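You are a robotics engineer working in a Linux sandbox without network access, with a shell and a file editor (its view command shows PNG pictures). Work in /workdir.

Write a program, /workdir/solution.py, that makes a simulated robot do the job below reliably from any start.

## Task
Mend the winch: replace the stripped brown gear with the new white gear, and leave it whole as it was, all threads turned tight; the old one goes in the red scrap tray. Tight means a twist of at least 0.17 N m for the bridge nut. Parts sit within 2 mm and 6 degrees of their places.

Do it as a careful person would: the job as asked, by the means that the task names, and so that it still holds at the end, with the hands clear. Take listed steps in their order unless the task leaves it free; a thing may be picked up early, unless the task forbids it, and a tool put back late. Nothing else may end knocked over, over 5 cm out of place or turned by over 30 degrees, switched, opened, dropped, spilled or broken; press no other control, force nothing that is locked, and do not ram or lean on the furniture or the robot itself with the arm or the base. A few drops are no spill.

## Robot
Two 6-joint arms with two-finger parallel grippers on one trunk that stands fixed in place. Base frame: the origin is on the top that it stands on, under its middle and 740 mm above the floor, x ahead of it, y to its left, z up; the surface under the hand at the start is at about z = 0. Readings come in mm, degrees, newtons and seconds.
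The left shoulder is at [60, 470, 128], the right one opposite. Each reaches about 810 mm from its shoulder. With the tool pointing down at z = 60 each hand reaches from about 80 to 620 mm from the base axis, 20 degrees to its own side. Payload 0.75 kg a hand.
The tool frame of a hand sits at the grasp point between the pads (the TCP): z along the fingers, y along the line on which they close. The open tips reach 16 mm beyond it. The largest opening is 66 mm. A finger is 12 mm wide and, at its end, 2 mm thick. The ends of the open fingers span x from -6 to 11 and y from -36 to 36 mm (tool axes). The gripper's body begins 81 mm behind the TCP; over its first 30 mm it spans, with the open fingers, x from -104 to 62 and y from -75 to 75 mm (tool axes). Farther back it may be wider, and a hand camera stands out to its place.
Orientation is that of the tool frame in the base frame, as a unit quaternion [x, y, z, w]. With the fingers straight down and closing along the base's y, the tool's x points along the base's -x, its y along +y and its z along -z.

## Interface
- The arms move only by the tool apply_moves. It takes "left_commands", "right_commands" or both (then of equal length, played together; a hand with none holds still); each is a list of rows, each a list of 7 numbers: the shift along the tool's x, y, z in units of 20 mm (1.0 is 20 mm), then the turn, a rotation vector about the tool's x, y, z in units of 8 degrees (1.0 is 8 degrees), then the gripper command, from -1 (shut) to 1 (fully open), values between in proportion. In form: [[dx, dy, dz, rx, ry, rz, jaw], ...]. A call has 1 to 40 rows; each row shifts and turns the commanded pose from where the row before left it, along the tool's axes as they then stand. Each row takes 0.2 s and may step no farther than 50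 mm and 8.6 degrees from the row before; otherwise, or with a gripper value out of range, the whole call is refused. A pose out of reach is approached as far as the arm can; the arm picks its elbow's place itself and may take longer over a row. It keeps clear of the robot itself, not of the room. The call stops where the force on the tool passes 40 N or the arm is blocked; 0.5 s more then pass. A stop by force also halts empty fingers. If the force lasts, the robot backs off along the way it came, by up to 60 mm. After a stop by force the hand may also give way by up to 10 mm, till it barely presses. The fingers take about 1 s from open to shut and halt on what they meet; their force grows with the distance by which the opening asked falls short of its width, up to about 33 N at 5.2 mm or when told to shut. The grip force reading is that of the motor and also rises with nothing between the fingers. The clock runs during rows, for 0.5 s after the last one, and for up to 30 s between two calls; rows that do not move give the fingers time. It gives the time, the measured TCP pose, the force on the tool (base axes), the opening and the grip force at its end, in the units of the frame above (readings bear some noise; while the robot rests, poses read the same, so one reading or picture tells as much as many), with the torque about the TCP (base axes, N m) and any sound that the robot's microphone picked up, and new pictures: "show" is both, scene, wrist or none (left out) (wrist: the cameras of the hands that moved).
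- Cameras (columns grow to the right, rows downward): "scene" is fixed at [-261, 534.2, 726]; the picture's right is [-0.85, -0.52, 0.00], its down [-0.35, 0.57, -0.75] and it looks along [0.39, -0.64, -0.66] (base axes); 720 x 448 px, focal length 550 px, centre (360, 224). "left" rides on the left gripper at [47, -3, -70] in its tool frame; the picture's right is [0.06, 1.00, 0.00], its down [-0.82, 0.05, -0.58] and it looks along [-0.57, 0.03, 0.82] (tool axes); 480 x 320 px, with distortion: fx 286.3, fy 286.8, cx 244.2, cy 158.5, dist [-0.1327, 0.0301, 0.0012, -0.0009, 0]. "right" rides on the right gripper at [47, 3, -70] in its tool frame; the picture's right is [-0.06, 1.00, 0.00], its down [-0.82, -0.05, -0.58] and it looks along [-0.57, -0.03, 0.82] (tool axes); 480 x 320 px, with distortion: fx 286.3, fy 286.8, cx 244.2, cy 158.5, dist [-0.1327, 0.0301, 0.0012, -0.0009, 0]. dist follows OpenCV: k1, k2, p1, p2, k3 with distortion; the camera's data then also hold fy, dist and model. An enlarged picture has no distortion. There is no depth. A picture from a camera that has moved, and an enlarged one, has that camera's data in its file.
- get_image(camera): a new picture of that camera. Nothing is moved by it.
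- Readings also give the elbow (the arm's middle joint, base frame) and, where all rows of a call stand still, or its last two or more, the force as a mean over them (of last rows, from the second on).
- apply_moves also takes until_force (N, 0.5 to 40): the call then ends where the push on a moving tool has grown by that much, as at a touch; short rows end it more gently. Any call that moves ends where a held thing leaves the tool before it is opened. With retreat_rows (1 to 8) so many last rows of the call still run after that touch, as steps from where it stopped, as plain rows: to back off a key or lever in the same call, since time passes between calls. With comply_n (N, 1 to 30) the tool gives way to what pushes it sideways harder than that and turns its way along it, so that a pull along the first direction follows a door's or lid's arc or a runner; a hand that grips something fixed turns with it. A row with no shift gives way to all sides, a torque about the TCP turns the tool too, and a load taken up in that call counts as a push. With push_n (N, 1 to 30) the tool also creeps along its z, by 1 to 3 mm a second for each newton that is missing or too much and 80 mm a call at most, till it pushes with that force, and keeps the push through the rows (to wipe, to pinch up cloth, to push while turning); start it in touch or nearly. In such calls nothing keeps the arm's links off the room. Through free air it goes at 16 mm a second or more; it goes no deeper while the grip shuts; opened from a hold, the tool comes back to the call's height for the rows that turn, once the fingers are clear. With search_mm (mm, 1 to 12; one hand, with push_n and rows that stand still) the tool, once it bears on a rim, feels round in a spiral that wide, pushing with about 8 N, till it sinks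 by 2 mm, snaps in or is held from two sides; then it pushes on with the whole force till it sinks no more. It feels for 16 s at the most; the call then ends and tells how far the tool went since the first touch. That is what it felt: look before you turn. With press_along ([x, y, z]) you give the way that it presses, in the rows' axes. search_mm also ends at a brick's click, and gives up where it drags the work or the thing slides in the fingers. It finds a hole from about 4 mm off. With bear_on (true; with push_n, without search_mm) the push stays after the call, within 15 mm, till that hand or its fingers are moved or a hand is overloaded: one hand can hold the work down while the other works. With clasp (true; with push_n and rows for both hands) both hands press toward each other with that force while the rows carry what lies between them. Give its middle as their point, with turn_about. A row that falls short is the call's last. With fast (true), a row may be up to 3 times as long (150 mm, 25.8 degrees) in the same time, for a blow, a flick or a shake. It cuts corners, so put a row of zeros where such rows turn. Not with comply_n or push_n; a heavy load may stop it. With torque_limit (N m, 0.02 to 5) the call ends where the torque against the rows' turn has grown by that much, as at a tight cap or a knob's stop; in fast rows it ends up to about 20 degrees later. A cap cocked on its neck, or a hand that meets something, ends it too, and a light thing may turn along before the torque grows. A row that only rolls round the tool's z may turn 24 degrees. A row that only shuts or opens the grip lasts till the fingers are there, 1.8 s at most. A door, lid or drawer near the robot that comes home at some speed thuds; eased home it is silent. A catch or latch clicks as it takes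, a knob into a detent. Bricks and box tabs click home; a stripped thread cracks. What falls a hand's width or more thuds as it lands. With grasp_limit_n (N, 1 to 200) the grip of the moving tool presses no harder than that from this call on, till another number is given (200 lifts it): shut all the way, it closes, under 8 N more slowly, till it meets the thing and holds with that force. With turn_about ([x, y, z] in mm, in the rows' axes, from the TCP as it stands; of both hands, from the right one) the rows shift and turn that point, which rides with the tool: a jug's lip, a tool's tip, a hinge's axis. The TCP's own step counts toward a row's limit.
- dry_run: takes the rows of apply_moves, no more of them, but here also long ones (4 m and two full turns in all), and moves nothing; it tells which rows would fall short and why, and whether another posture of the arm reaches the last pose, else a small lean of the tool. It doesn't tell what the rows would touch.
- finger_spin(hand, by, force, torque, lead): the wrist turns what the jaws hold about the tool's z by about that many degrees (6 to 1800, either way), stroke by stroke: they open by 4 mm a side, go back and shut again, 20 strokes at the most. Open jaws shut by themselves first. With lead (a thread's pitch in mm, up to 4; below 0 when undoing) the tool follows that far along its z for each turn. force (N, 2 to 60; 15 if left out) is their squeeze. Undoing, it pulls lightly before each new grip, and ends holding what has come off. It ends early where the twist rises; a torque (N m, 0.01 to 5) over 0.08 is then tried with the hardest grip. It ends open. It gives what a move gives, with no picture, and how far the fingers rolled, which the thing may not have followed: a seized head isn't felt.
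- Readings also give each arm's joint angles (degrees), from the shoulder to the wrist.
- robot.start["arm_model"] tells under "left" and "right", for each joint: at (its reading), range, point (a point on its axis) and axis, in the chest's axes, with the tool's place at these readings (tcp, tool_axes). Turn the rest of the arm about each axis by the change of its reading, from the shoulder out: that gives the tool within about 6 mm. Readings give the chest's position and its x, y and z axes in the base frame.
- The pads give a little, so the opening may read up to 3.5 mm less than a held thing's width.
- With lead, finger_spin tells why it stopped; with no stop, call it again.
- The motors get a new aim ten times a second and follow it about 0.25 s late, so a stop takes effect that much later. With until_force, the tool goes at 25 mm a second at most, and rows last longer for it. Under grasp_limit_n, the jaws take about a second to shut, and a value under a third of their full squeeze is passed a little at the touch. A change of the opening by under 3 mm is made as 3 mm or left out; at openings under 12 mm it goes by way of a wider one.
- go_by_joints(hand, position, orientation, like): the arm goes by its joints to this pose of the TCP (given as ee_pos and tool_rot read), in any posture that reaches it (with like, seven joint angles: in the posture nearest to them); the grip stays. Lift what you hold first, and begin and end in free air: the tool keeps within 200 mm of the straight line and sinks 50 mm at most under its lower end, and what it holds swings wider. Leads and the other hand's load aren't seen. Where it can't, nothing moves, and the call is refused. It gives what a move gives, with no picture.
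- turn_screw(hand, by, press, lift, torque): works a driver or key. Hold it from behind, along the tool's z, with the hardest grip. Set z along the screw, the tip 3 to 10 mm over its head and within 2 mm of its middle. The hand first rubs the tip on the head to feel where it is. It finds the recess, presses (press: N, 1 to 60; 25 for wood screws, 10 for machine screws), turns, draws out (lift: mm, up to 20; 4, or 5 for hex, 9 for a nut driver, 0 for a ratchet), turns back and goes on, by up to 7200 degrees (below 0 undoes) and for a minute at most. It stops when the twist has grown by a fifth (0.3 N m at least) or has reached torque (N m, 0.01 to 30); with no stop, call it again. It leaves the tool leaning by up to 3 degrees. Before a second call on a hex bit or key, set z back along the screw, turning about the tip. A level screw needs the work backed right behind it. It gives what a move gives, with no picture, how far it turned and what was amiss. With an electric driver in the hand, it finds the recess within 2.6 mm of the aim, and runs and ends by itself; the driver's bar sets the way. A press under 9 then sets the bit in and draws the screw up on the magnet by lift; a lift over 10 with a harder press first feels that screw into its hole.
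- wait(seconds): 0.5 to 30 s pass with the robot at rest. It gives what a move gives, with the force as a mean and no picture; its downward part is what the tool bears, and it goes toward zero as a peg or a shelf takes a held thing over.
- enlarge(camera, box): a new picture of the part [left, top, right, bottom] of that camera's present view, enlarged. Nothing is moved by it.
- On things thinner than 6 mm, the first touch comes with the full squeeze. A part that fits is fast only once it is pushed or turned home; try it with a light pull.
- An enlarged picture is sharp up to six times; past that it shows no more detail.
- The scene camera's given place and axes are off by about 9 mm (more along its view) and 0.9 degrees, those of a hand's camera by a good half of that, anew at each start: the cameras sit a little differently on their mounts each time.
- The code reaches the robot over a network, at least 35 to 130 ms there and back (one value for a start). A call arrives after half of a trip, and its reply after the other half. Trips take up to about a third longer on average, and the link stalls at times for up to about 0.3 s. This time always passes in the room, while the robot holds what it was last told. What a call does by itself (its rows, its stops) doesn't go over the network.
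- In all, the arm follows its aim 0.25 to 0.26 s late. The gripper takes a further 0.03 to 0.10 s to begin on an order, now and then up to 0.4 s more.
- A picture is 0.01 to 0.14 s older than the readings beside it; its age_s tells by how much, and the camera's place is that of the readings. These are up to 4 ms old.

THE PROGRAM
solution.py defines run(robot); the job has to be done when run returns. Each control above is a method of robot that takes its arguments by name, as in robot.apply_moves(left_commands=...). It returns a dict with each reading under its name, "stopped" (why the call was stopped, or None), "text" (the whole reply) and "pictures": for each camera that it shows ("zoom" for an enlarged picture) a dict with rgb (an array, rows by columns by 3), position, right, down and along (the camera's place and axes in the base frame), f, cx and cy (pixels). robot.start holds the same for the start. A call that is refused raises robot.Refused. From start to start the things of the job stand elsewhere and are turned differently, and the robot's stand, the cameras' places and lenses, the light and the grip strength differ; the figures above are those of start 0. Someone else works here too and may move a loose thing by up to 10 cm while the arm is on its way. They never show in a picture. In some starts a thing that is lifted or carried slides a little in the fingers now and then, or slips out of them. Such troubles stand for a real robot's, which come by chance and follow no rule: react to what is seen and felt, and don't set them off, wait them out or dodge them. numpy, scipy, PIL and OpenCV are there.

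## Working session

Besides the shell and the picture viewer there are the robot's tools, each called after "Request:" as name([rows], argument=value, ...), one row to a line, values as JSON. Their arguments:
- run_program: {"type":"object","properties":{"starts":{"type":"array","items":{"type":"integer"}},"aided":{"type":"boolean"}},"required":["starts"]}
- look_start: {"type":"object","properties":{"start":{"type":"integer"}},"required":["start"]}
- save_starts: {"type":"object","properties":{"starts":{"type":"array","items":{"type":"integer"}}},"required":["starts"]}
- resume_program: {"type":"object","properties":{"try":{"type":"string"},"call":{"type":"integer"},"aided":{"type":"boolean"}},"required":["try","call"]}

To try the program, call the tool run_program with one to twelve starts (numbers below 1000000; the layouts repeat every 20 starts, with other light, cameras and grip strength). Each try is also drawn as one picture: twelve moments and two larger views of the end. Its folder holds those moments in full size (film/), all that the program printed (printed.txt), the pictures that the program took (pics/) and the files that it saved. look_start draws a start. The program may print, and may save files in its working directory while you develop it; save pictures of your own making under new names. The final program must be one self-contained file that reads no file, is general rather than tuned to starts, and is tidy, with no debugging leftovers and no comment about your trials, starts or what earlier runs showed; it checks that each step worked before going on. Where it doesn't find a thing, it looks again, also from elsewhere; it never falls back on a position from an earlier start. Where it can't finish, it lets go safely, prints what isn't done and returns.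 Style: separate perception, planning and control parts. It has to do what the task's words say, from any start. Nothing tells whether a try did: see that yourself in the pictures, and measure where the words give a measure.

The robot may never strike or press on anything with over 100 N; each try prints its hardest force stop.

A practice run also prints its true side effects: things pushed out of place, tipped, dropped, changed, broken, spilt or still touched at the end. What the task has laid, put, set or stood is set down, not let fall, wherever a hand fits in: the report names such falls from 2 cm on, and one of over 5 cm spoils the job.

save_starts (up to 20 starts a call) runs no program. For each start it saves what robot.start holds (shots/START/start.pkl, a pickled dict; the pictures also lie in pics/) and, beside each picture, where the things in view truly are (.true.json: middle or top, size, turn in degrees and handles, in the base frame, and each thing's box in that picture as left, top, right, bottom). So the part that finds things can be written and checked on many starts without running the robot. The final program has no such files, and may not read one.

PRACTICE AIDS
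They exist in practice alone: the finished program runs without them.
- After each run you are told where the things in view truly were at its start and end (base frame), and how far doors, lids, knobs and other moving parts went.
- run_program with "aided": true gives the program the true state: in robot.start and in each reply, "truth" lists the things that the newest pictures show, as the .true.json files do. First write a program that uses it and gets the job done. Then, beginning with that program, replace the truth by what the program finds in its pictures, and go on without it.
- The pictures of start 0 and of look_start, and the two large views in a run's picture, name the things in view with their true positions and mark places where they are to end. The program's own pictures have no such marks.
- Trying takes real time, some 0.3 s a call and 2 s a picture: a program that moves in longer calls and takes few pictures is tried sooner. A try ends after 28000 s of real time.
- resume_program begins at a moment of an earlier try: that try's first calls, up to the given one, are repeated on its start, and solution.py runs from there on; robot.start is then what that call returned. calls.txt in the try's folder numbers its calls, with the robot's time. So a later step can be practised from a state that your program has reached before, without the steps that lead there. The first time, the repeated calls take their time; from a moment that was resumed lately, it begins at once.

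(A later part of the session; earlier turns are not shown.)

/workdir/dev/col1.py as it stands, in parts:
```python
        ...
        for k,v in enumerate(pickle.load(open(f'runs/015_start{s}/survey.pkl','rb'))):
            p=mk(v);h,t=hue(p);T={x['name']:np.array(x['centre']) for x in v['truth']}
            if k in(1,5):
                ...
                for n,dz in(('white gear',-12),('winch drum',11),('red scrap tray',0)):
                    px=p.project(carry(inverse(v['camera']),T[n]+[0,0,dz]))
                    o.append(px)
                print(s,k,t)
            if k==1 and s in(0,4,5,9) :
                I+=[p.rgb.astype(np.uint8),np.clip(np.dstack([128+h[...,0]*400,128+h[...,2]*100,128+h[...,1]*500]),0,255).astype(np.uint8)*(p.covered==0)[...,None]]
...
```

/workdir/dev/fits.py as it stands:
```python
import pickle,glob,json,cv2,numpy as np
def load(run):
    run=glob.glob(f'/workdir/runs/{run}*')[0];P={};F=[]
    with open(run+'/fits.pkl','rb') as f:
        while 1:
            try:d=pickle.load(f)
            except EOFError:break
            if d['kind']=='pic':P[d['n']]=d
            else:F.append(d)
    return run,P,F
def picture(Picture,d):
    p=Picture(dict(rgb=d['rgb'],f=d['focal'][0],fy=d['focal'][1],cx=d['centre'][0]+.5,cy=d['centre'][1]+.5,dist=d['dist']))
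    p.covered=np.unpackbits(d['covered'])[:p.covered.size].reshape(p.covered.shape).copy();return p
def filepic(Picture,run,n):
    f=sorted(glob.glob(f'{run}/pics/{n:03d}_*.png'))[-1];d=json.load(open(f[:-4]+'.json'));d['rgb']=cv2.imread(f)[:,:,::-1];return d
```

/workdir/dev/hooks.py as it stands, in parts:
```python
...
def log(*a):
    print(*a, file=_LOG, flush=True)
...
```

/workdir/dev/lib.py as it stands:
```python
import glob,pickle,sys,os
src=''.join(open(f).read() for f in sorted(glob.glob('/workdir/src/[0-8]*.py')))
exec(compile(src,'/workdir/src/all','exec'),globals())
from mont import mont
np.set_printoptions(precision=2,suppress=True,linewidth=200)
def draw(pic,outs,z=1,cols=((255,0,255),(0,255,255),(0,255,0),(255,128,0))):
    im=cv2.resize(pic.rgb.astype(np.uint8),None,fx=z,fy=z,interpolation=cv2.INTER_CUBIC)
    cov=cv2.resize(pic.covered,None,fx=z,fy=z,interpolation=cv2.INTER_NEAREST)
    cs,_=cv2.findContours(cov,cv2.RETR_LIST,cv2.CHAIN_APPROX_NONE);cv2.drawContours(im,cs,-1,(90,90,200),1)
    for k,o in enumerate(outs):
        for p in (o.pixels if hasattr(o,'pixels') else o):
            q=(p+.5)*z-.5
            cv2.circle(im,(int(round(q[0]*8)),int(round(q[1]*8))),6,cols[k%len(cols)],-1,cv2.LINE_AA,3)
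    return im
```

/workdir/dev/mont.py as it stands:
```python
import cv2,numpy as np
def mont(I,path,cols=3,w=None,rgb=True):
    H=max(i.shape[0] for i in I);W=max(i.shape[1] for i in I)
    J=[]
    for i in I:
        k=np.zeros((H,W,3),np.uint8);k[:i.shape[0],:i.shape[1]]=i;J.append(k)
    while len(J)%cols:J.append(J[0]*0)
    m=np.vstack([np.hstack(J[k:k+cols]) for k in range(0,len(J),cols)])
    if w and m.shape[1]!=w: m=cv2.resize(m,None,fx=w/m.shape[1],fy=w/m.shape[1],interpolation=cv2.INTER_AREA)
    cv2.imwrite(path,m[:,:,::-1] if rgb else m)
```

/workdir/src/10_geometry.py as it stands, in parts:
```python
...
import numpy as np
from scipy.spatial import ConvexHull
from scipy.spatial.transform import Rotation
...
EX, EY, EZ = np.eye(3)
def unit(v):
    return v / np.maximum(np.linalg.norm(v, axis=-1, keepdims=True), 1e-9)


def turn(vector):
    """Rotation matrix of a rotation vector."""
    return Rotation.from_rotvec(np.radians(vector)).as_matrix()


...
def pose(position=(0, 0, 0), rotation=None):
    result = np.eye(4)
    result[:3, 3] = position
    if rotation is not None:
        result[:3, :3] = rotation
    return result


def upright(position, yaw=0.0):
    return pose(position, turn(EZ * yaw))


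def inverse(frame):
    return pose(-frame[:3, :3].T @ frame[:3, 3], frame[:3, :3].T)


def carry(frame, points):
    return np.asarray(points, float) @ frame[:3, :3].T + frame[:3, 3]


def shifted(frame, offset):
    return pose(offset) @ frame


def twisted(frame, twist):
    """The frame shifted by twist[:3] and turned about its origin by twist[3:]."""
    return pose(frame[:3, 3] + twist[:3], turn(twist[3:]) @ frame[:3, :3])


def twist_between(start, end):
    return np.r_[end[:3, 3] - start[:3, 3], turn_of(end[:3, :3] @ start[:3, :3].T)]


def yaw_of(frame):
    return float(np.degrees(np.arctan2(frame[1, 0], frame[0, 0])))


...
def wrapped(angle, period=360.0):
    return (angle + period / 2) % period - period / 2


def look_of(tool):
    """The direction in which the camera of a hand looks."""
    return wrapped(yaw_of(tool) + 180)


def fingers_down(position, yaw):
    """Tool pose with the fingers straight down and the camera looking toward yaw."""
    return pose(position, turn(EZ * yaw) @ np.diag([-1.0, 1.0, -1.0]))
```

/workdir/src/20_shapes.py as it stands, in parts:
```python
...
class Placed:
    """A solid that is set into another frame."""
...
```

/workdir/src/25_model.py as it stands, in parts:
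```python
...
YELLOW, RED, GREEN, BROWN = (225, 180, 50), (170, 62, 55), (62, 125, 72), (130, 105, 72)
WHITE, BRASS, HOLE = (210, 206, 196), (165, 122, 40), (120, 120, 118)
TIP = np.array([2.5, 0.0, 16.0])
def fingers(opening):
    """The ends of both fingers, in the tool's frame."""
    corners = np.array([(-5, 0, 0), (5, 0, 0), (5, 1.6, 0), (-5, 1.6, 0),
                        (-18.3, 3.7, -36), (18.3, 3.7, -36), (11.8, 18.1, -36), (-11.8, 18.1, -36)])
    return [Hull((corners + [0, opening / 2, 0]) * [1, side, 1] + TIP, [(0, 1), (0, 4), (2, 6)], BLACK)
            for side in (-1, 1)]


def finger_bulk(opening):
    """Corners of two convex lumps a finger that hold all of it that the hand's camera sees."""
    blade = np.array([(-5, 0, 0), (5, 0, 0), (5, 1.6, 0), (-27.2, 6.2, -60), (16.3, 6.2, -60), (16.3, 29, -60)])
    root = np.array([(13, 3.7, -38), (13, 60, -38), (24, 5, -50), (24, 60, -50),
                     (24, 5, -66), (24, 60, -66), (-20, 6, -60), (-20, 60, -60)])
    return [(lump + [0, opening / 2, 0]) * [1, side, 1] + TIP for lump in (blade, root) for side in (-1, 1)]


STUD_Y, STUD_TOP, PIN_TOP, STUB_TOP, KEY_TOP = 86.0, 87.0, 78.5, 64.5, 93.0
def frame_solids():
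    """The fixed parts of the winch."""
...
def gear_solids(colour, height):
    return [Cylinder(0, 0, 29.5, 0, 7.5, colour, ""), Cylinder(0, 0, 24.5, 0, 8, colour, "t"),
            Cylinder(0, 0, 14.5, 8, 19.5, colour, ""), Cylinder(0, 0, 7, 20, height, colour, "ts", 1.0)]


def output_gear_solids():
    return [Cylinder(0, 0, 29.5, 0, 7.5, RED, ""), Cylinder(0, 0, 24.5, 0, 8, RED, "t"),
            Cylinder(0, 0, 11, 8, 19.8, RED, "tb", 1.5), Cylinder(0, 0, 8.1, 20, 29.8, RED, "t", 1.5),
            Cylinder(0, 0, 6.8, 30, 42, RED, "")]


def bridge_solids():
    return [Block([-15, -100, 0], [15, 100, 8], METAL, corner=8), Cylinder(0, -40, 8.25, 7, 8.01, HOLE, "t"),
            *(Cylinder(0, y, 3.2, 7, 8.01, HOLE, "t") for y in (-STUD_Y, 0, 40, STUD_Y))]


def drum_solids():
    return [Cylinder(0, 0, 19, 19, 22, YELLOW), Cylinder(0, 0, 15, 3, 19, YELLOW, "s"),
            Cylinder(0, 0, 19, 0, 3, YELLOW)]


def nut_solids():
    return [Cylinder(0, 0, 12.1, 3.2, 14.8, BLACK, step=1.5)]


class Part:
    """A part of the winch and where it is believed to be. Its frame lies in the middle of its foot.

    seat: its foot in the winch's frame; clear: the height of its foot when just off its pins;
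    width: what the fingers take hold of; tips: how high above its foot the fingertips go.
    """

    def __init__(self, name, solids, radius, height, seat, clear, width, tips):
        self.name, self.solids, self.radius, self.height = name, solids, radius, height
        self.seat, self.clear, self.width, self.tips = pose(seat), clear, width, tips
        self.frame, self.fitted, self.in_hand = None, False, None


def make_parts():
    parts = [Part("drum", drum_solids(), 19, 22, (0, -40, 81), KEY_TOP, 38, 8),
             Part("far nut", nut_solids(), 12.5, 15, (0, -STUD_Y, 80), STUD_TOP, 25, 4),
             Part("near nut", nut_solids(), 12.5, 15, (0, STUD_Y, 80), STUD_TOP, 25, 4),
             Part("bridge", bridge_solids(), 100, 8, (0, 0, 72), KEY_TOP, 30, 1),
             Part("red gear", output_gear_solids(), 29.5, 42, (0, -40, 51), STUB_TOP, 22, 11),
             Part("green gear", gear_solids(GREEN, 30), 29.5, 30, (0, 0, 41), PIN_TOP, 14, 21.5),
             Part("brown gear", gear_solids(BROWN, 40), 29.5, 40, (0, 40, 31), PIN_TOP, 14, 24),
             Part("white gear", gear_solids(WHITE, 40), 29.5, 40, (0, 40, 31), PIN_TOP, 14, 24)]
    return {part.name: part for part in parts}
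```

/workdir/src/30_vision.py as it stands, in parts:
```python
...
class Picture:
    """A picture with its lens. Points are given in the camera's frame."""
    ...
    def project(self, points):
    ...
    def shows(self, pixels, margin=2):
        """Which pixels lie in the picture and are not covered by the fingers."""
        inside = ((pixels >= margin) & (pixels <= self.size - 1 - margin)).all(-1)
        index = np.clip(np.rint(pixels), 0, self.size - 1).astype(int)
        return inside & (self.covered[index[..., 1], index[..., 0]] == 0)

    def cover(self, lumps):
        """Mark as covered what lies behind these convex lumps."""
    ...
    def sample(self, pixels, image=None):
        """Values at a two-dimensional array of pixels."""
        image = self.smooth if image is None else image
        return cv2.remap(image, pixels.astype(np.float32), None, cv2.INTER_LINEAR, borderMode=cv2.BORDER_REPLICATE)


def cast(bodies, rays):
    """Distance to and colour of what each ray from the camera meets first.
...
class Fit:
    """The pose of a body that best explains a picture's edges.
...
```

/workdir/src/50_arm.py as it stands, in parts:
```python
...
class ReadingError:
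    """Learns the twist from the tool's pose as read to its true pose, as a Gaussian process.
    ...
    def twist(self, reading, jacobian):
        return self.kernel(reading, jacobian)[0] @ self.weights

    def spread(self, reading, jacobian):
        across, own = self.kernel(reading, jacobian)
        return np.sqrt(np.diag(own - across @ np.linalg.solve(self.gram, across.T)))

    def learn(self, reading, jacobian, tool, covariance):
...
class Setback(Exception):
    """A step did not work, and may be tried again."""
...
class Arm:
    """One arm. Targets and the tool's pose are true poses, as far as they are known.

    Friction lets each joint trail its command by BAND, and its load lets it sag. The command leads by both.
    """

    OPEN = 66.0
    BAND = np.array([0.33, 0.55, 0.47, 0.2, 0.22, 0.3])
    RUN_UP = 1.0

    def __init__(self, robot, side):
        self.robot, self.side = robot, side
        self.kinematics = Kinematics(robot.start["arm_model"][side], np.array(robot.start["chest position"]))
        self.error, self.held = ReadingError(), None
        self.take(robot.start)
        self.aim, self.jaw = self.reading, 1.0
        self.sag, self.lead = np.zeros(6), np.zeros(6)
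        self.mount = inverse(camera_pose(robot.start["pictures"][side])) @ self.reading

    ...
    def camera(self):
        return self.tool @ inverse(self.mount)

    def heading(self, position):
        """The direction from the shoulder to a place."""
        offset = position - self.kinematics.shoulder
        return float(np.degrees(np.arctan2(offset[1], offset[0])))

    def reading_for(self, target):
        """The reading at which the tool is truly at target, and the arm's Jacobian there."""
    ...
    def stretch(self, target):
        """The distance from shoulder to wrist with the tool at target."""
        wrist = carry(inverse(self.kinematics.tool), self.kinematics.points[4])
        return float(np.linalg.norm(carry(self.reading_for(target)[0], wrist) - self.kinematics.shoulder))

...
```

View /workdir/pics/m.png

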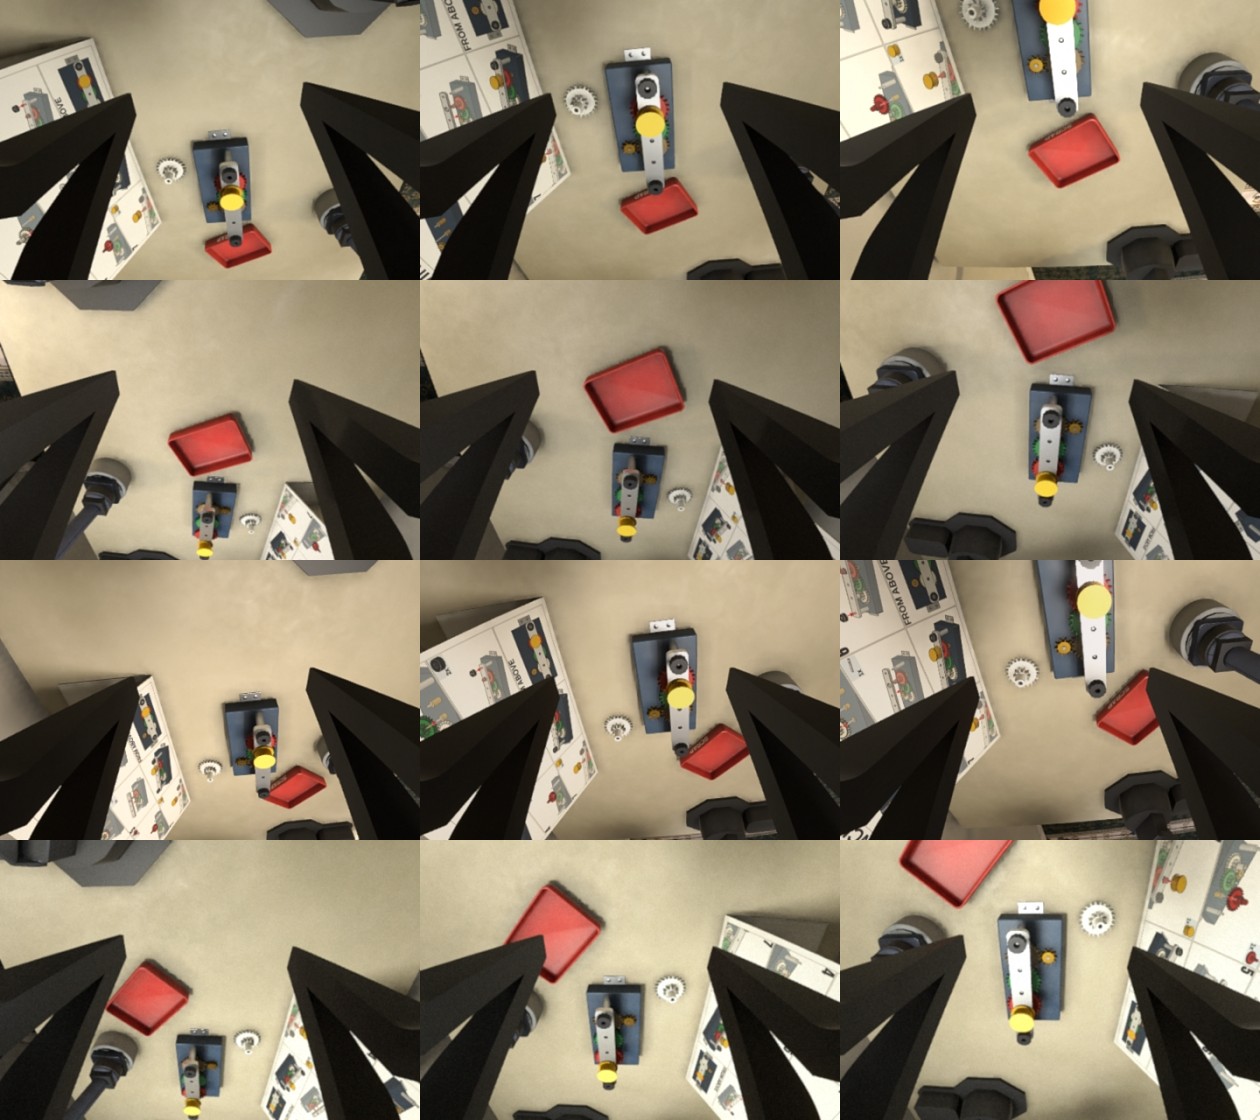

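```bash
cd /workdir; sed -i "s/for x in v\['truth'\]}/for x in v['truth'] if 'centre' in x}/; s/print(s,k,t)/print(s,k,t,end=' ')/; s/if k==1 and s in(0,4,5,9)/if k==1 and s in(0,5)/" dev/col1.py; sed -i "s/px=p.project(carry(inverse(v\['camera'\]),T\[n\]+\[0,0,dz\]))/px=0/" dev/col1.py; python3 dev/col1.py
```

```text
0 1 [ 0.05 -0.16  5.07] 0 5 [ 0.04 -0.15  5.36] 1 1 [ 0.04 -0.11  5.01] 1 5 [ 0.06 -0.11  5.15] 4 1 [ 0.09 -0.19  5.26] 4 5 [ 0.05 -0.17  5.35] 5 1 [ 0.1  -0.22  5.11] 5 5 [ 0.05 -0.19  4.99] 6 1 [ 0.08 -0.16  5.18] 6 5 [ 0.07 -0.13  5.1 ] 8 1 [ 0.07 -0.19  5.11] 8 5 [ 0.06 -0.17  5.11] 9 1 [ 0.1  -0.2   5.18] 9 5 [ 0.05 -0.18  5.29] 10 1 [ 0.06 -0.17  5.21] 10 5 [ 0.07 -0.17  5.11] Traceback (most recent call last):
  File "/workdir/dev/col1.py", line 25, in <module>
    p=Picture(fits.filepic(Picture,run,n-1));h,t=hue(p);print(t)
              ~~~~~~~~~~~~^^^^^^^^^^^^^^^^^
  File "/workdir/dev/fits.py", line 15, in filepic
    f=sorted(glob.glob(f'{run}/pics/{n:03d}_*.png'))[-1];d=json.load(open(f[:-4]+'.json'));d['rgb']=cv2.imread(f)[:,:,::-1];return d
      ~~~~~~~~~~~~~~~~~~~~~~~~~~~~~~~~~~~~~~~~~~~~~~^^^^
IndexError: list index out of range
```

```bash
cd /workdir; python3 - <<'E'
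s=open('dev/col1.py').read()
s=s.replace("p=Picture(fits.filepic(Picture,run,n-1))","n=max(k for k in range(n) if glob.glob(f'{run}/pics/{k:03d}_*t.png'));p=Picture(fits.filepic(Picture,run,n))").replace("print(s,k,t,end=' ')","pass")
open('dev/col1.py','w').write(s)
E
python3 dev/col1.py
```

```text
[ 0.08 -0.17  5.17]
[ 0.09 -0.17  5.19]
[ 0.08 -0.17  5.22]
[ 0.09 -0.17  5.08]
```

View /workdir/pics/m.png

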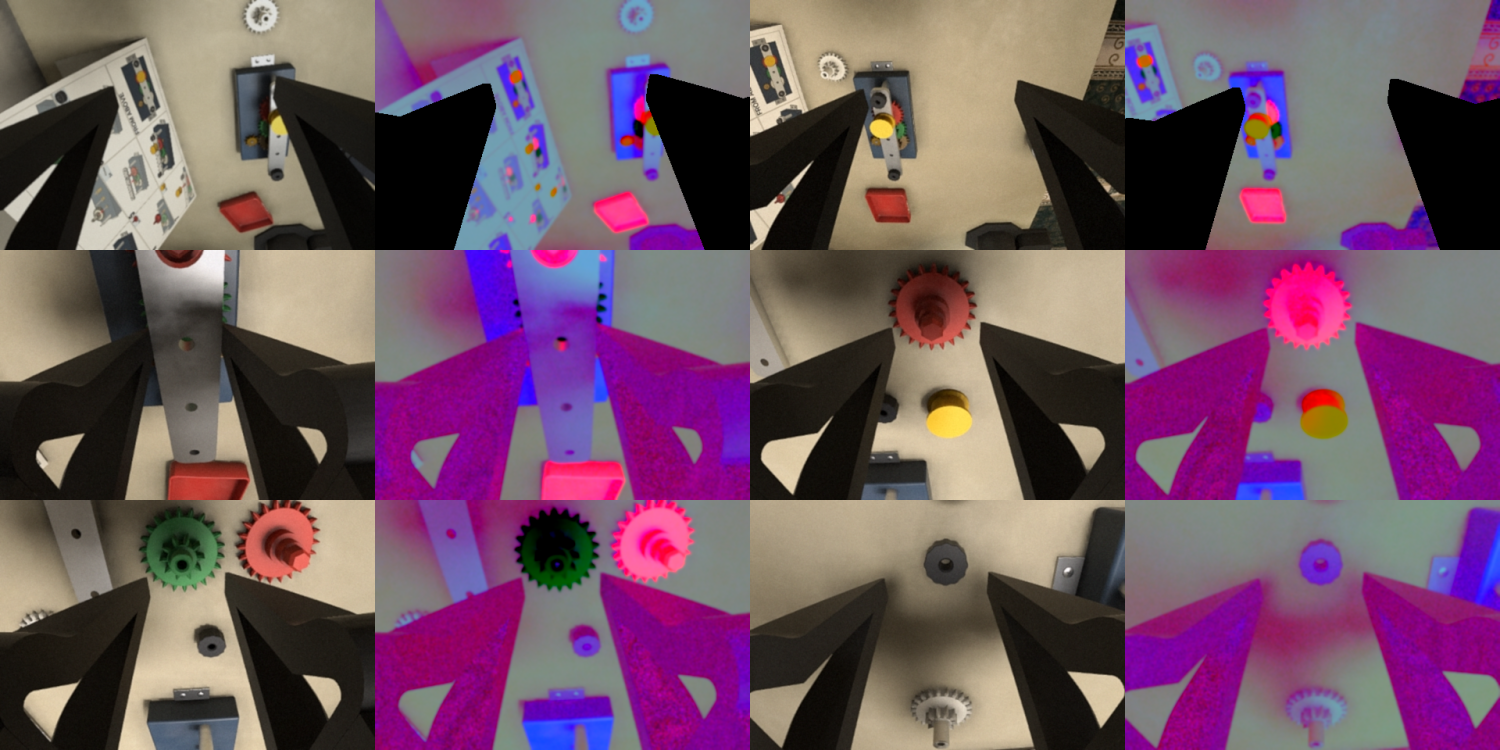

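```bash
cd /workdir; python3 - <<'E'
import sys;sys.path.insert(0,'dev')
from lib import *
import fits
I=[]
for r in('012_start39','011_start19'):
    run,P,F=fits.load(r)
    for f in F:
        if f['who']=='sight_held' and any('nut' in str(a[5]) for a in f['state']['arms'].values()):
            p=fits.picture(Picture,P[f['n']]);p.rgb=255*(p.rgb/255)**.6
            I.append(draw(p,[f['pixels']],3)[150:600,480:960])
mont(I[:3],'pics/m.png',3)
E
```

```text
(no output)
```

View /workdir/pics/m.png

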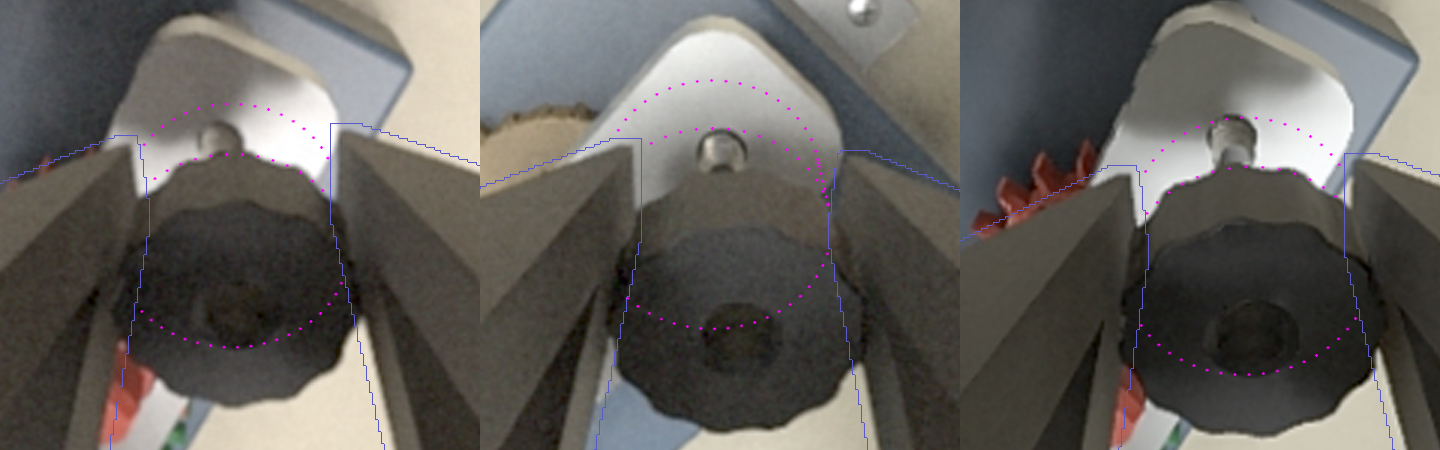

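```bash
cd /workdir; python3 - <<'E'
s=open('src/25_model.py').read()
i=s.index('class Part:')
s=s[:i]+'''class Part:
    """A part of the winch and where it is believed to be. Its frame lies in the middle of its foot.

    tone: the class of its colour; size: its length (0 if it is round), breadth and height;
    seat: its foot in the winch's frame; clear: the height of its foot when just off its pins;
    width: what the fingers take hold of; tips: how high above its foot the fingertips go.
    """

    def __init__(self, name, solids, tone, size, seat, clear, width, tips):
        self.name, self.solids, self.tone = name, solids, tone
        self.length, self.breadth, self.height = size
        self.seat, self.clear, self.width, self.tips = pose(seat), clear, width, tips
        self.threaded = name.endswith("nut")
        self.frame, self.fitted, self.in_hand = None, False, None


def make_parts():
    parts = [Part("drum", drum_solids(), "yellow", (0, 38, 22), (0, -40, 81), KEY_TOP, 38, 8),
             Part("far nut", nut_solids(), "black", (0, 25, 15), (0, -STUD_Y, 80), STUD_TOP, 25, 4.5),
             Part("near nut", nut_solids(), "black", (0, 25, 15), (0, STUD_Y, 80), STUD_TOP, 25, 4.5),
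             Part("bridge", bridge_solids(), "grey", (200, 30, 8), (0, 0, 72), KEY_TOP, 30, 1),
             Part("red gear", output_gear_solids(), "red", (0, 58, 42), (0, -40, 51), STUB_TOP, 22, 11),
             Part("green gear", gear_solids(GREEN, 30), "green", (0, 58, 30), (0, 0, 41), PIN_TOP, 14, 21.5),
             Part("brown gear", gear_solids(BROWN, 40), "brown", (0, 58, 40), (0, 40, 31), PIN_TOP, 14, 24),
             Part("white gear", gear_solids(WHITE, 40), "white", (0, 58, 40), (0, 40, 31), PIN_TOP, 14, 24)]
    return {part.name: part for part in parts}
'''
open('src/25_model.py','w').write(s)
s=open('src/50_arm.py').read()
s=s.replace("BAND = np.array([0.33, 0.55, 0.47, 0.2, 0.22, 0.3])","BAND = np.array([0.3, 0.45, 0.4, 0.18, 0.2, 0.28])")
s=s.replace("self.error, self.held = ReadingError(), None","self.error, self.held, self.table_tone = ReadingError(), None, None")
open('src/50_arm.py','w').write(s)
E
git mv 2>/dev/null; rm -f src/60_world.py; mv src/50_arm.py src/70_arm.py
cat > src/40_plan.py <<'E'


# ============================================================================
# Perception: the table from above, and things on it by their colour and size
# ============================================================================

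CELL = 3.0
CELLS = np.stack(np.meshgrid(np.arange(-130, 630, CELL), np.arange(-620, 620, CELL), indexing="ij"), -1)


def cell_values(grid, points):
    """The values of a grid under these points."""
    index = np.clip(np.rint((points[..., :2] - CELLS[0, 0]) / CELL).astype(int), 0, np.array(grid.shape) - 1)
    return grid[index[..., 0], index[..., 1]]


def gap_to(points, frame, length, breadth):
    """How far points lie outside a rectangle that is long in the frame's y, or a disc if length is 0."""
    local = np.abs((points[..., :2] - frame[:2, 3]) @ turn(EZ * yaw_of(frame))[:2, :2])
    if not length:
        return np.linalg.norm(local, axis=-1) - breadth / 2
    outside = local - [breadth / 2, length / 2]
    return np.linalg.norm(np.maximum(outside, 0), axis=-1) + np.minimum(outside.max(-1), 0)


def gaps_from(mask):
    """The distance of each cell from the marked cells; it is below 0 inside them."""
    outside, inside = (cv2.distanceTransform(m.astype(np.uint8), cv2.DIST_L2, 5) for m in (~mask, mask))
    return CELL * (np.minimum(outside, 300) - inside)


def colour_logs(picture):
    """For each pixel the logarithms of red over green, of blue over green, and of its brightness."""
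    logs = np.log(cv2.GaussianBlur(picture.rgb, (0, 0), 1.0) + 12)
    return np.dstack([logs[..., 0] - logs[..., 1], logs[..., 2] - logs[..., 1], logs.mean(2)])


def table_tone(pictures):
    """The colour that the table has for a camera."""
    logs = np.concatenate([colour_logs(picture)[picture.covered == 0] for picture in pictures])
    red, blue, light = logs.T
    tan = logs[(light > 4.5) & (np.abs(red - 0.08) < 0.12) & (blue > -0.4) & (blue < -0.05)]
    return np.array([np.median(tan[:, 0]), np.percentile(tan[:, 1], 35), np.median(tan[:, 2])])


def colour_classes(picture, table):
    red, blue, light = np.moveaxis(colour_logs(picture) - table, -1, 0)
    red, blue = (hue / np.clip(-table[1] / 0.18, 0.7, 1.2) for hue in (red, blue))
    neutral = (np.abs(red + 0.04) < 0.11) & (blue > 0.06) & (blue < 0.25)
    return {"table": (np.abs(red) < 0.07) & (np.abs(blue + 0.01) < 0.07) & (light > -1.3),
            "red": (red > 0.3) & (blue > -0.25), "green": (red < -0.2) & (blue < 0.1),
            "yellow": blue < -0.35, "blue": (blue > 0.22) & (red < -0.08),
            "brown": (red > 0.04) & (red < 0.3) & (blue < -0.06) & (blue > -0.35),
            "grey": neutral, "white": neutral & (light > -0.9), "black": (neutral & (light < -0.45)) | (light < -1.5)}


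class View:
    """A picture of a hand's camera, with the readings that go with it."""

    def __init__(self, arm):
        self.arm, self.picture, self.reading, self.jacobian = arm, arm.picture(), arm.reading, arm.jacobian
        self.held = [(arm.held.solids, arm.mount @ arm.held.in_hand)] if arm.held else []
        self.classes = None

    @property
    def tool(self):
        return twisted(self.reading, self.arm.error.twist(self.reading, self.jacobian))

    @property
    def lens(self):
        """The change from the base's frame to the camera's."""
        return self.arm.mount @ inverse(self.tool)

    def plan(self, tone, height):
        """Which cells show that colour at that height, and which cells are seen at all."""
        self.classes = self.classes or colour_classes(self.picture, self.arm.table_tone)
        points = carry(self.lens, np.dstack([CELLS, np.full(CELLS.shape[:2], height)]))
        pixels = self.picture.project(points)
        seen = self.picture.shows(pixels) & (np.linalg.norm(points[..., :2], axis=-1) < 1.3 * points[..., 2])
        if self.held:
            seen[seen] = np.isinf(cast(self.held, unit(points[seen]))[0])
        return self.picture.sample(pixels, self.classes[tone].astype(np.float32)) * seen, seen.astype(np.float32)


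def shapes_in(views, tone, length, breadth, height, allowed=True, count=3):
    """The likeliest places of a disc or rectangle of one colour: pairs of a score up to 1 and a frame."""
    values, seen = (sum(grids) for grids in zip(*(view.plan(tone, height) for view in views)))
    values, seen = values / np.maximum(seen, 1), np.minimum(seen, 1)
    reach = int(np.hypot(length, breadth) / 2 / CELL) + 6
    offsets = CELL * (np.stack(np.mgrid[:2 * reach + 1, :2 * reach + 1], -1) - reach)
    yaws, scores = np.arange(0, 180, 5) if length else [0], []
    for yaw in yaws:
        gap = gap_to(offsets, upright((0, 0, 0), yaw), length, breadth)
        score = 0
        for weight, zone in ((1, gap < 0), (-1.2, (gap > 4) & (gap < 14))):
            kernel = zone.astype(np.float32) / zone.sum()
            share = cv2.filter2D(seen, -1, kernel, borderType=cv2.BORDER_CONSTANT)
            score = score + weight * cv2.filter2D(values, -1, kernel, borderType=cv2.BORDER_CONSTANT) / (
                0.8 * share + 0.2)
        scores.append(score)
    best, found = np.max(scores, 0) * allowed, []
    for _ in range(count):
        cell = np.unravel_index(best.argmax(), best.shape)
        if best[cell] < 0.2:
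            break
        found.append((float(best[cell]), upright([*CELLS[cell], 0], yaws[np.argmax([s[cell] for s in scores])])))
        best = best * (np.linalg.norm(CELLS - CELLS[cell], axis=-1) > max(breadth, 0.2 * length))
    return found
E
cat > src/50_world.py <<'E'


# ============================================================================
# Perception: where the winch, the tray and the parts are
# ============================================================================

BASE, BASE_MIDDLE, TRAY = (200, 100), pose((12.75, 0, 0)), (140, 110)


class World:
    """What is believed about the things on the table."""

    def __init__(self, shoulders):
        self.winch, self.tray, self.fixed, self.parts = None, None, frame_solids(), make_parts()
        self.off_robot = np.linalg.norm(CELLS, axis=-1) > 60
        for shoulder in shoulders:
            self.off_robot &= np.linalg.norm(CELLS - shoulder[:2], axis=-1) > 105
        self.bare = np.zeros(CELLS.shape[:2], bool)
        self.tall_gap = np.full(CELLS.shape[:2], 300.0)
        for part in self.parts.values():
            part.fitted = part.name != "white gear"

    def seat(self, part):
        return self.winch @ part.seat

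    def winch_solids(self, without=None):
        """The winch as it stands, in its own frame."""
        return self.fixed + [Placed(solid, part.seat if self.winch is None else inverse(self.winch) @ part.frame)
                             for part in self.parts.values() if part.fitted and part is not without
                             for solid in part.solids]

    def base_gap(self, points):
        return gap_to(points, self.winch @ BASE_MIDDLE, BASE[0] + 20, BASE[1])

    def free_gap(self, without=None):
        """The distance of each cell from the nearest thing."""
        gap = np.minimum(gaps_from(~self.bare), self.base_gap(CELLS))
        if self.tray is not None:
            gap = np.minimum(gap, gap_to(CELLS, self.tray, *TRAY))
        for part in self.parts.values():
            if part is not without and part.frame is not None and not part.fitted:
                gap = np.minimum(gap, gap_to(CELLS, part.frame, part.length, part.breadth))
        return gap

    def calibrate(self, arm):
        """Find from the fingers how the camera sits on the hand."""
        picture = arm.picture()
        picture.covered[:] = 0
        fit = Fit(picture, fingers(arm.opening), arm.mount, arm.mount @ pose(TIP), [6, 6, 6, 0.4, 0.4, 0.4])
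        if fit.support > 0.75:
            arm.mount = fit.frame
        return fit.support > 0.75

    def find_winch(self, views):
        """Place the winch by all the views that show it, and let them teach the arms."""
        sightings = []
        for view in views:
            guesses = [view.lens @ frame @ upright((0, 0, 0), yaw) @ inverse(BASE_MIDDLE)
                       for _, frame in shapes_in([view], "blue", *BASE, 30, count=1) for yaw in (0, 180)]
            fits = [Fit(view.picture, self.winch_solids(), guess, guess, [7, 9, 5, 2.5, 2.5, 4]) for guess in guesses]
            fit = max(fits, key=lambda fit: fit.support, default=None)
            if fit and fit.support > 0.72 and fit.count > 330:
                sightings.append((view, fit, inverse(view.lens) @ fit.frame))
        if not sightings:
            return False
        likeliest = max(sightings, key=lambda sighting: sighting[1].support * sighting[1].count)[2]
        sightings = [(view, fit, inverse(fit.frame) @ view.arm.mount) for view, fit, frame in sightings
                     if np.linalg.norm(twist_between(frame, likeliest) / [70, 70, 70, 20, 20, 20]) < 1]

        def misfit(place):
            winch = upright([*place[:2], 0], place[2])
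            return np.concatenate([twist_between(view.reading, winch @ tool) / [8, 8, 8, 3, 3, 4]
                                   for view, _, tool in sightings])

        place = least_squares(misfit, [*likeliest[:2, 3], yaw_of(likeliest)]).x
        self.winch = upright([*place[:2], 0], place[2])
        for view, fit, tool in sightings:
            view.arm.error.learn(view.reading, view.jacobian, self.winch @ tool, np.diag([2, 2, 2, 0.5, 0.5, 0.3]) ** 2)
        for part in self.parts.values():
            part.frame = self.seat(part) if part.fitted else None
        return True

    def map_table(self, views):
        """Mark what is bare table, and what is large enough to be tall."""
        bare, seen = (sum(grids) for grids in zip(*(view.plan("table", 0) for view in views)))
        specks, lumps = (cv2.getStructuringElement(cv2.MORPH_ELLIPSE, (size, size)) for size in (3, 25))
        taken = cv2.morphologyEx((bare < np.maximum(0.6, 0.3 * seen)).astype(np.uint8), cv2.MORPH_OPEN, specks) > 0
        self.bare = ~taken & self.off_robot
        taken &= (seen > 0) & (self.base_gap(CELLS) > 15) & (np.linalg.norm(CELLS, axis=-1) > 120)
        if self.tray is not None:
            taken &= gap_to(CELLS, self.tray, *TRAY) > 15
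        self.tall_gap = gaps_from(cv2.morphologyEx(taken.astype(np.uint8), cv2.MORPH_OPEN, lumps) > 0)

    def find_tray(self, views):
        for score, frame in shapes_in(views, "red", *TRAY, 20, count=1):
            if score > 0.55:
                self.tray = frame
                return True
        return False

    def sight_winch(self, view):
        """Correct the belief about the tool's pose by the winch."""
        arm, lens = view.arm, view.lens
        sigma = np.maximum(arm.error.spread(view.reading, view.jacobian), [2.5, 2.5, 2.5, 0.8, 0.8, 0.8])
        fit = Fit(view.picture, self.winch_solids(), lens @ self.winch, lens @ pose(view.tool[:3, 3]), sigma, view.held)
        if fit.support < 0.58 or fit.count < 40:
            return False
        arm.error.learn(view.reading, view.jacobian, self.winch @ inverse(fit.frame) @ arm.mount, fit.covariance)
        return True

    def sight_held(self, view):
        """Correct the belief about how the part lies in the fingers."""
        arm, part = view.arm, view.arm.held
        winch = [(self.winch_solids(), view.lens @ self.winch)]
        for sigma in ([1, 0.4, 1, 0.7, 2, 0.7], [3, 0.5, 3, 1, 7, 1]):
            fit = Fit(view.picture, part.solids, arm.mount @ part.in_hand, arm.mount @ pose(TIP), sigma, winch)
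            if fit.support > 0.6:
                part.in_hand = inverse(arm.mount) @ fit.frame
                view.held = [(part.solids, fit.frame)]
                return True
        return False

    def fit_part(self, view, part, frame, sigma):
        """Fit a part near this frame; gives the support and the better frame."""
        lens = view.lens
        winch = [(self.winch_solids(without=part), lens @ self.winch)]
        fit = Fit(view.picture, part.solids, lens @ frame, lens @ frame, sigma, winch)
        return fit.support * min(1.0, fit.count / 30), inverse(lens) @ fit.frame

    def sight_loose(self, view, part):
        """Correct the belief about a part that is near where it was."""
        support, frame = self.fit_part(view, part, part.frame, [3, 3, 2, 0.7, 0.7, 1.5])
        if support > 0.6:
            part.frame = frame
        return support > 0.6

    def likely_places(self, views, part):
        """Where the part's colour and size show on the table, the likeliest first."""
        allowed = self.off_robot & (self.base_gap(CELLS) > 0) & (self.tall_gap > -10)
        for other in self.parts.values():
            if other is not part and other.frame is not None and other.tone == part.tone:
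                allowed &= gap_to(CELLS, other.frame, other.length, other.breadth) > 0
        return [frame for _, frame in shapes_in(views, part.tone, part.length, part.breadth, 8, allowed)]

    def find_loose(self, view, part):
        """Look for a part all over a picture."""
        guesses = [frame @ upright((0, 0, 0), yaw) for frame in self.likely_places([view], part)
                   for yaw in ((0, 180) if part.length else (0,))]
        fits = [self.fit_part(view, part, guess, [4, 9 if part.length else 4, 3, 1, 1, 3]) for guess in guesses]
        support, frame = max(fits, key=lambda fit: fit[0], default=(0, None))
        if support > 0.62:
            part.frame = frame
        return support > 0.62
E
cat > src/60_planning.py <<'E'


# ============================================================================
# Planning: which arm, which way round, and where to put things
# ============================================================================

CRUISE, HIGH = 148.0, 320.0
STRETCH, EASY_STRETCH = 592.0, 565.0
ROLL_LIMIT, MAST_GAP = 165.0, 150.0
BODY = np.array([(x, y, -81) for x in (-104, -50, 0, 62) for y in (-75, 0, 75)], float)


def above(position, height):
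    return np.array([position[0], position[1], height], float)


def stretch_at(arm, position):
    """How far the arm has to stretch to carry something over this place."""
    return arm.stretch(fingers_down(above(position, CRUISE), arm.heading(position)))


def arms_for(arms, *positions):
    """The arms that reach all these places, the one that stretches least first."""
    stretches = {arm: max(stretch_at(arm, position) for position in positions) for arm in arms}
    return sorted((arm for arm in arms if stretches[arm] < STRETCH), key=stretches.get)


def awkwardness(world, arm, tool):
    """A cost for a pose of the tool: its body near the mast or tall things, its wrist far round."""
    body, roll = carry(tool, BODY), abs(wrapped(look_of(tool) - arm.heading(tool[:3, 3])))
    cost = np.maximum(70 - np.linalg.norm(body[:, :2], axis=1), 0).max()
    cost += np.maximum(20 - 0.4 * body[:, 2] - cell_values(world.tall_gap, body), 0).max()
    cost += np.maximum(25 - gap_to(body, world.winch, 200, 30), 0).max() * (tool[2, 3] < 35)
    return cost + 0.03 * roll + 100 * (roll > ROLL_LIMIT)


def grasp_on(frame, part, yaw):
    """The tool's pose that takes hold of a part."""
    tool = fingers_down(carry(frame, (0, 0, part.tips)), yaw)
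    return tool @ pose((0, 0, -TIP[2]))


def yaw_for(world, arm, part, frame):
    """The best way round to hold a part at this frame."""
    if part.length or (world.base_gap(frame[:3, 3]) < 0 and not part.threaded):
        yaws = yaw_of(frame if part.length else world.winch) + np.array([90, -90])
    else:
        yaws = arm.heading(frame[:3, 3]) + np.arange(-150, 151, 15)
    gap = world.free_gap(without=part)

    def cost(yaw):
        tool = grasp_on(frame, part, yaw)
        tips = carry(tool, [(0, side * (part.width / 2 + 16), 16) for side in (-1, 1)])
        return awkwardness(world, arm, tool) + np.maximum(10 - cell_values(gap, tips), 0).max() * (tips[0, 2] < 30)

    return float(wrapped(min(yaws, key=cost)))


def stroke_for(world, arm, part):
    """The lowest and highest yaw between which the hand can turn a nut."""
    yaws = arm.heading(world.seat(part)[:3, 3]) + np.arange(-160, 161, 10)
    costs = np.array([awkwardness(world, arm, grasp_on(world.seat(part), part, yaw)) for yaw in yaws])
    for steps in (24, 20, 16, 12, 8):
        worst = np.array([costs[first:first + steps + 1].max() for first in range(len(yaws) - steps)])
        if worst.min() < 6:
            break
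    return yaws[worst.argmin()], yaws[worst.argmin() + steps]


def resting_place(world, arms, part, near):
    """A free place on the table for a part, in reach of all these arms."""
    gap, spans = world.free_gap(without=part), []
    for arm in arms:
        spans.append(np.linalg.norm(CELLS - arm.kinematics.shoulder[:2], axis=-1))
    cost = np.linalg.norm(CELLS - near[:2], axis=-1) + 0.7 * np.max(spans, 0)
    shortfalls = [np.max(spans, 0) - 515, 240 - np.min(spans, 0), MAST_GAP - np.linalg.norm(CELLS, axis=-1),
                  125 - gap_to(CELLS, world.winch, 200, 0), 110 - world.tall_gap]
    cost = cost + 10 * np.maximum(shortfalls, 0).sum(0)
    options = []
    for yaw in yaw_of(world.winch) + np.array([0, 30, -30, 60, -60, 90] if part.length else [0]):
        spine = np.linspace(-0.5, 0.5, 11 if part.length else 1)[:, None] * part.length * turn(EZ * yaw)[:2, 1]
        room = np.min([cell_values(gap, CELLS + offset) for offset in spine], 0) - part.breadth / 2
        total = cost + 6 * np.maximum(38 - room, 0) + 1e4 * (room < 15) + abs(yaw - yaw_of(world.winch))
        cell = np.unravel_index(total.argmin(), total.shape)
        options.append((total[cell], upright([*CELLS[cell], 0], yaw)))
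    total, frame = min(options, key=lambda option: option[0])
    if total > 1e4:
        raise Setback(f"there is no room for the {part.name}")
    return frame


def route(arm, target):
    """Poses that lead up, over all that stands on the table and round the mast, and down to target."""
    tool = arm.tool
    start, end = (above(frame[:3, 3], max(frame[2, 3], CRUISE)) for frame in (tool, target))
    first = arm.joints[0] - arm.joints[5]
    first += wrapped(look_of(tool) - first)
    last = arm.heading(end) + wrapped(look_of(target) - arm.heading(end))
    least = min(MAST_GAP, np.linalg.norm(start[:2]), np.linalg.norm(end[:2]))
    poses = [shifted(tool, start - tool[:3, 3])]
    for share in (0.25, 0.5, 0.75):
        point = start + share * (end - start)
        point[:2] *= max(1.0, least / np.linalg.norm(point[:2]))
        poses.append(fingers_down(point, first + share * (last - first)))
    return poses + [shifted(target, end - target[:3, 3]), target]
E
sed -i 's/^from scipy.spatial import ConvexHull/from scipy.optimize import least_squares\nfrom scipy.spatial import ConvexHull/' src/10_geometry.py
cat > dev/sv1.py <<'E'
import sys,time;sys.path.insert(0,'/workdir/dev')
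from lib import *
class FakeArm(Arm):
    def __init__(s,st,side):
        class Rb:start=st
        Arm.__init__(s,Rb,side)
    def picture(s):
        p=Picture(s.data);p.cover([carry(s.mount,l) for l in finger_bulk(s.opening)]);return p
I=[]
for n in (0,1,4,5,6,8,9,10):
    st=pickle.load(open(f'shots/{n}/start.pkl','rb'));A={k:FakeArm(st,k) for k in('left','right')};V=[];t0=time.time()
    for v in pickle.load(open(f'runs/015_start{n}/survey.pkl','rb')):
        a=A[v['side']];a.data,a.mount,a.opening,a.reading=v['data'],v['mount'],v['opening'],v['reading'];a.jacobian=a.reading_for(a.reading)[1];V.append(View(a))
        T={x['name']:x for x in v['truth'] if 'centre' in x}|(T if V[1:] else {})
    for a in A.values():a.table_tone=table_tone([v.picture for v in V if v.arm is a])
    w=World([a.kinematics.shoulder for a in A.values()])
    ok=w.find_winch(V);tr=w.find_tray(V);w.map_table(V);g=w.likely_places(V,w.parts['white gear'])
    e=lambda f,k:(f[:2,3]-T[k]['centre'][:2]).round(0)
    print(n,ok,[len(a.error.readings) for a in A.values()],e(w.winch,'bearing bridge'),round(yaw_of(w.winch),1),'tray',e(w.tray,'red scrap tray'),round(wrapped(yaw_of(w.tray)+90-T['red scrap tray']['yaw'],180)),'white',[e(f,'white gear') for f in g],f'{time.time()-t0:.0f}s')
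    w.parts['white gear'].frame=g[0];arms=list(A.values());o=[]
    for k in('drum','far nut','near nut','bridge','red gear','green gear','brown gear'):
        p=w.parts[k];a=arms_for(arms,p.frame[:3,3]);p.fitted=False
        if k=='brown gear':
            if arms_for(arms,p.frame[:3,3],w.tray[:3,3]):continue
            p.frame=resting_place(w,arms,p,p.frame[:3,3])
        else:p.frame=resting_place(w,a[:1],p,p.frame[:3,3])
        o.append(f"{k[:5]}:{a[0].side[0]}{stretch_at(a[0],w.seat(p)[:3,3]):.0f}"+(f"{np.diff(stroke_for(w,a[0],p))}" if p.threaded else ''))
    print('   ',*o,f'{time.time()-t0:.0f}s')
    im=np.dstack([w.bare*200,w.bare*200,np.where(w.tall_gap<0,150,w.bare*200)]).astype(np.uint8)
    im[w.base_gap(CELLS)<0]=(0,120,255);im[gap_to(CELLS,w.tray,*TRAY)<0]=(255,0,0)
    for p in w.parts.values():
        if p.name!='brown gear' or w.base_gap(p.frame[:3,3])>0:im[gap_to(CELLS,p.frame,p.length,p.breadth)<0]=np.array(p.solids[0].colour)*(.6 if p.name=='bridge' else 1.2 if p.name=='white gear' else 1)
    I.append(im[::-1,::-1])
mont(I,'pics/m.png',4)
E
python3 dev/sv1.py
```

```text
0 True [3, 1] [ 2. -8.] 0.5 tray [ 2. -6.] -3 white [array([3., 0.]), array([ 453., -273.]), array([480., 750.])] 8s
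    drum:r441 far n:r403[240.] near :l493[80.] bridg:r476 red g:r441 green:r476 8s
1 True [3, 1] [6. 0.] 0.3 tray [ 2. -3.] 0 white [array([5., 1.]), array([ 41., 328.]), array([464., 358.])] 8s
    drum:r418 far n:r383[240.] near :r523[200.] bridg:r450 red g:r418 green:r450 brown:r483 8s
4 True [3, 3] [4. 1.] -0.0 tray [6. 4.] 2 white [array([ 5., -1.]), array([251., 227.]), array([-478.,  641.])] 8s
    drum:r461 far n:r428[240.] near :r559[240.] bridg:r490 red g:r461 green:r490 brown:r522 9s
5 True [3, 2] [ 1. -1.] -0.2 tray [ 5. -2.] -2 white [array([ 2., -3.]), array([ 188., -168.]), array([158., 291.])] 8s
    drum:r524 far n:r492[240.] near :l563[240.] bridg:r554 red g:r524 green:r554 brown:r585 8s
6 True [2, 2] [9. 3.] -1.3 tray [10.  4.] -3 white [array([601., 359.]), array([7., 8.]), array([574., 488.])] 9s
    drum:r411 far n:r374[240.] near :r520[80.] bridg:r445 red g:r411 green:r445 9s
8 True [3, 3] [-0. -1.] -0.2 tray [ 2. -4.] -2 white [array([-1.,  1.]), array([-451.,  718.]), array([-481.,  -74.])] 9s
    drum:r437 far n:r404[240.] near :r539[240.] bridg:r468 red g:r437 green:r468 brown:r501 9s
9 True [3, 3] [ 5. -7.] 0.8 tray [ 2. -5.] 2 white [array([ 6., -6.]), array([ 273., -489.]), array([324., 426.])] 8s
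    drum:r462 far n:r425[240.] near :l501[200.] bridg:r495 red g:r462 green:r495 9s
10 True [3, 3] [ 3. -1.] 0.4 tray [2. 4.] 2 white [array([ 5., -3.]), array([ 476., -111.]), array([488., 501.])] 8s
    drum:r461 far n:r429[240.] near :r560[240.] bridg:r491 red g:r461 green:r491 brown:r523 9s
```

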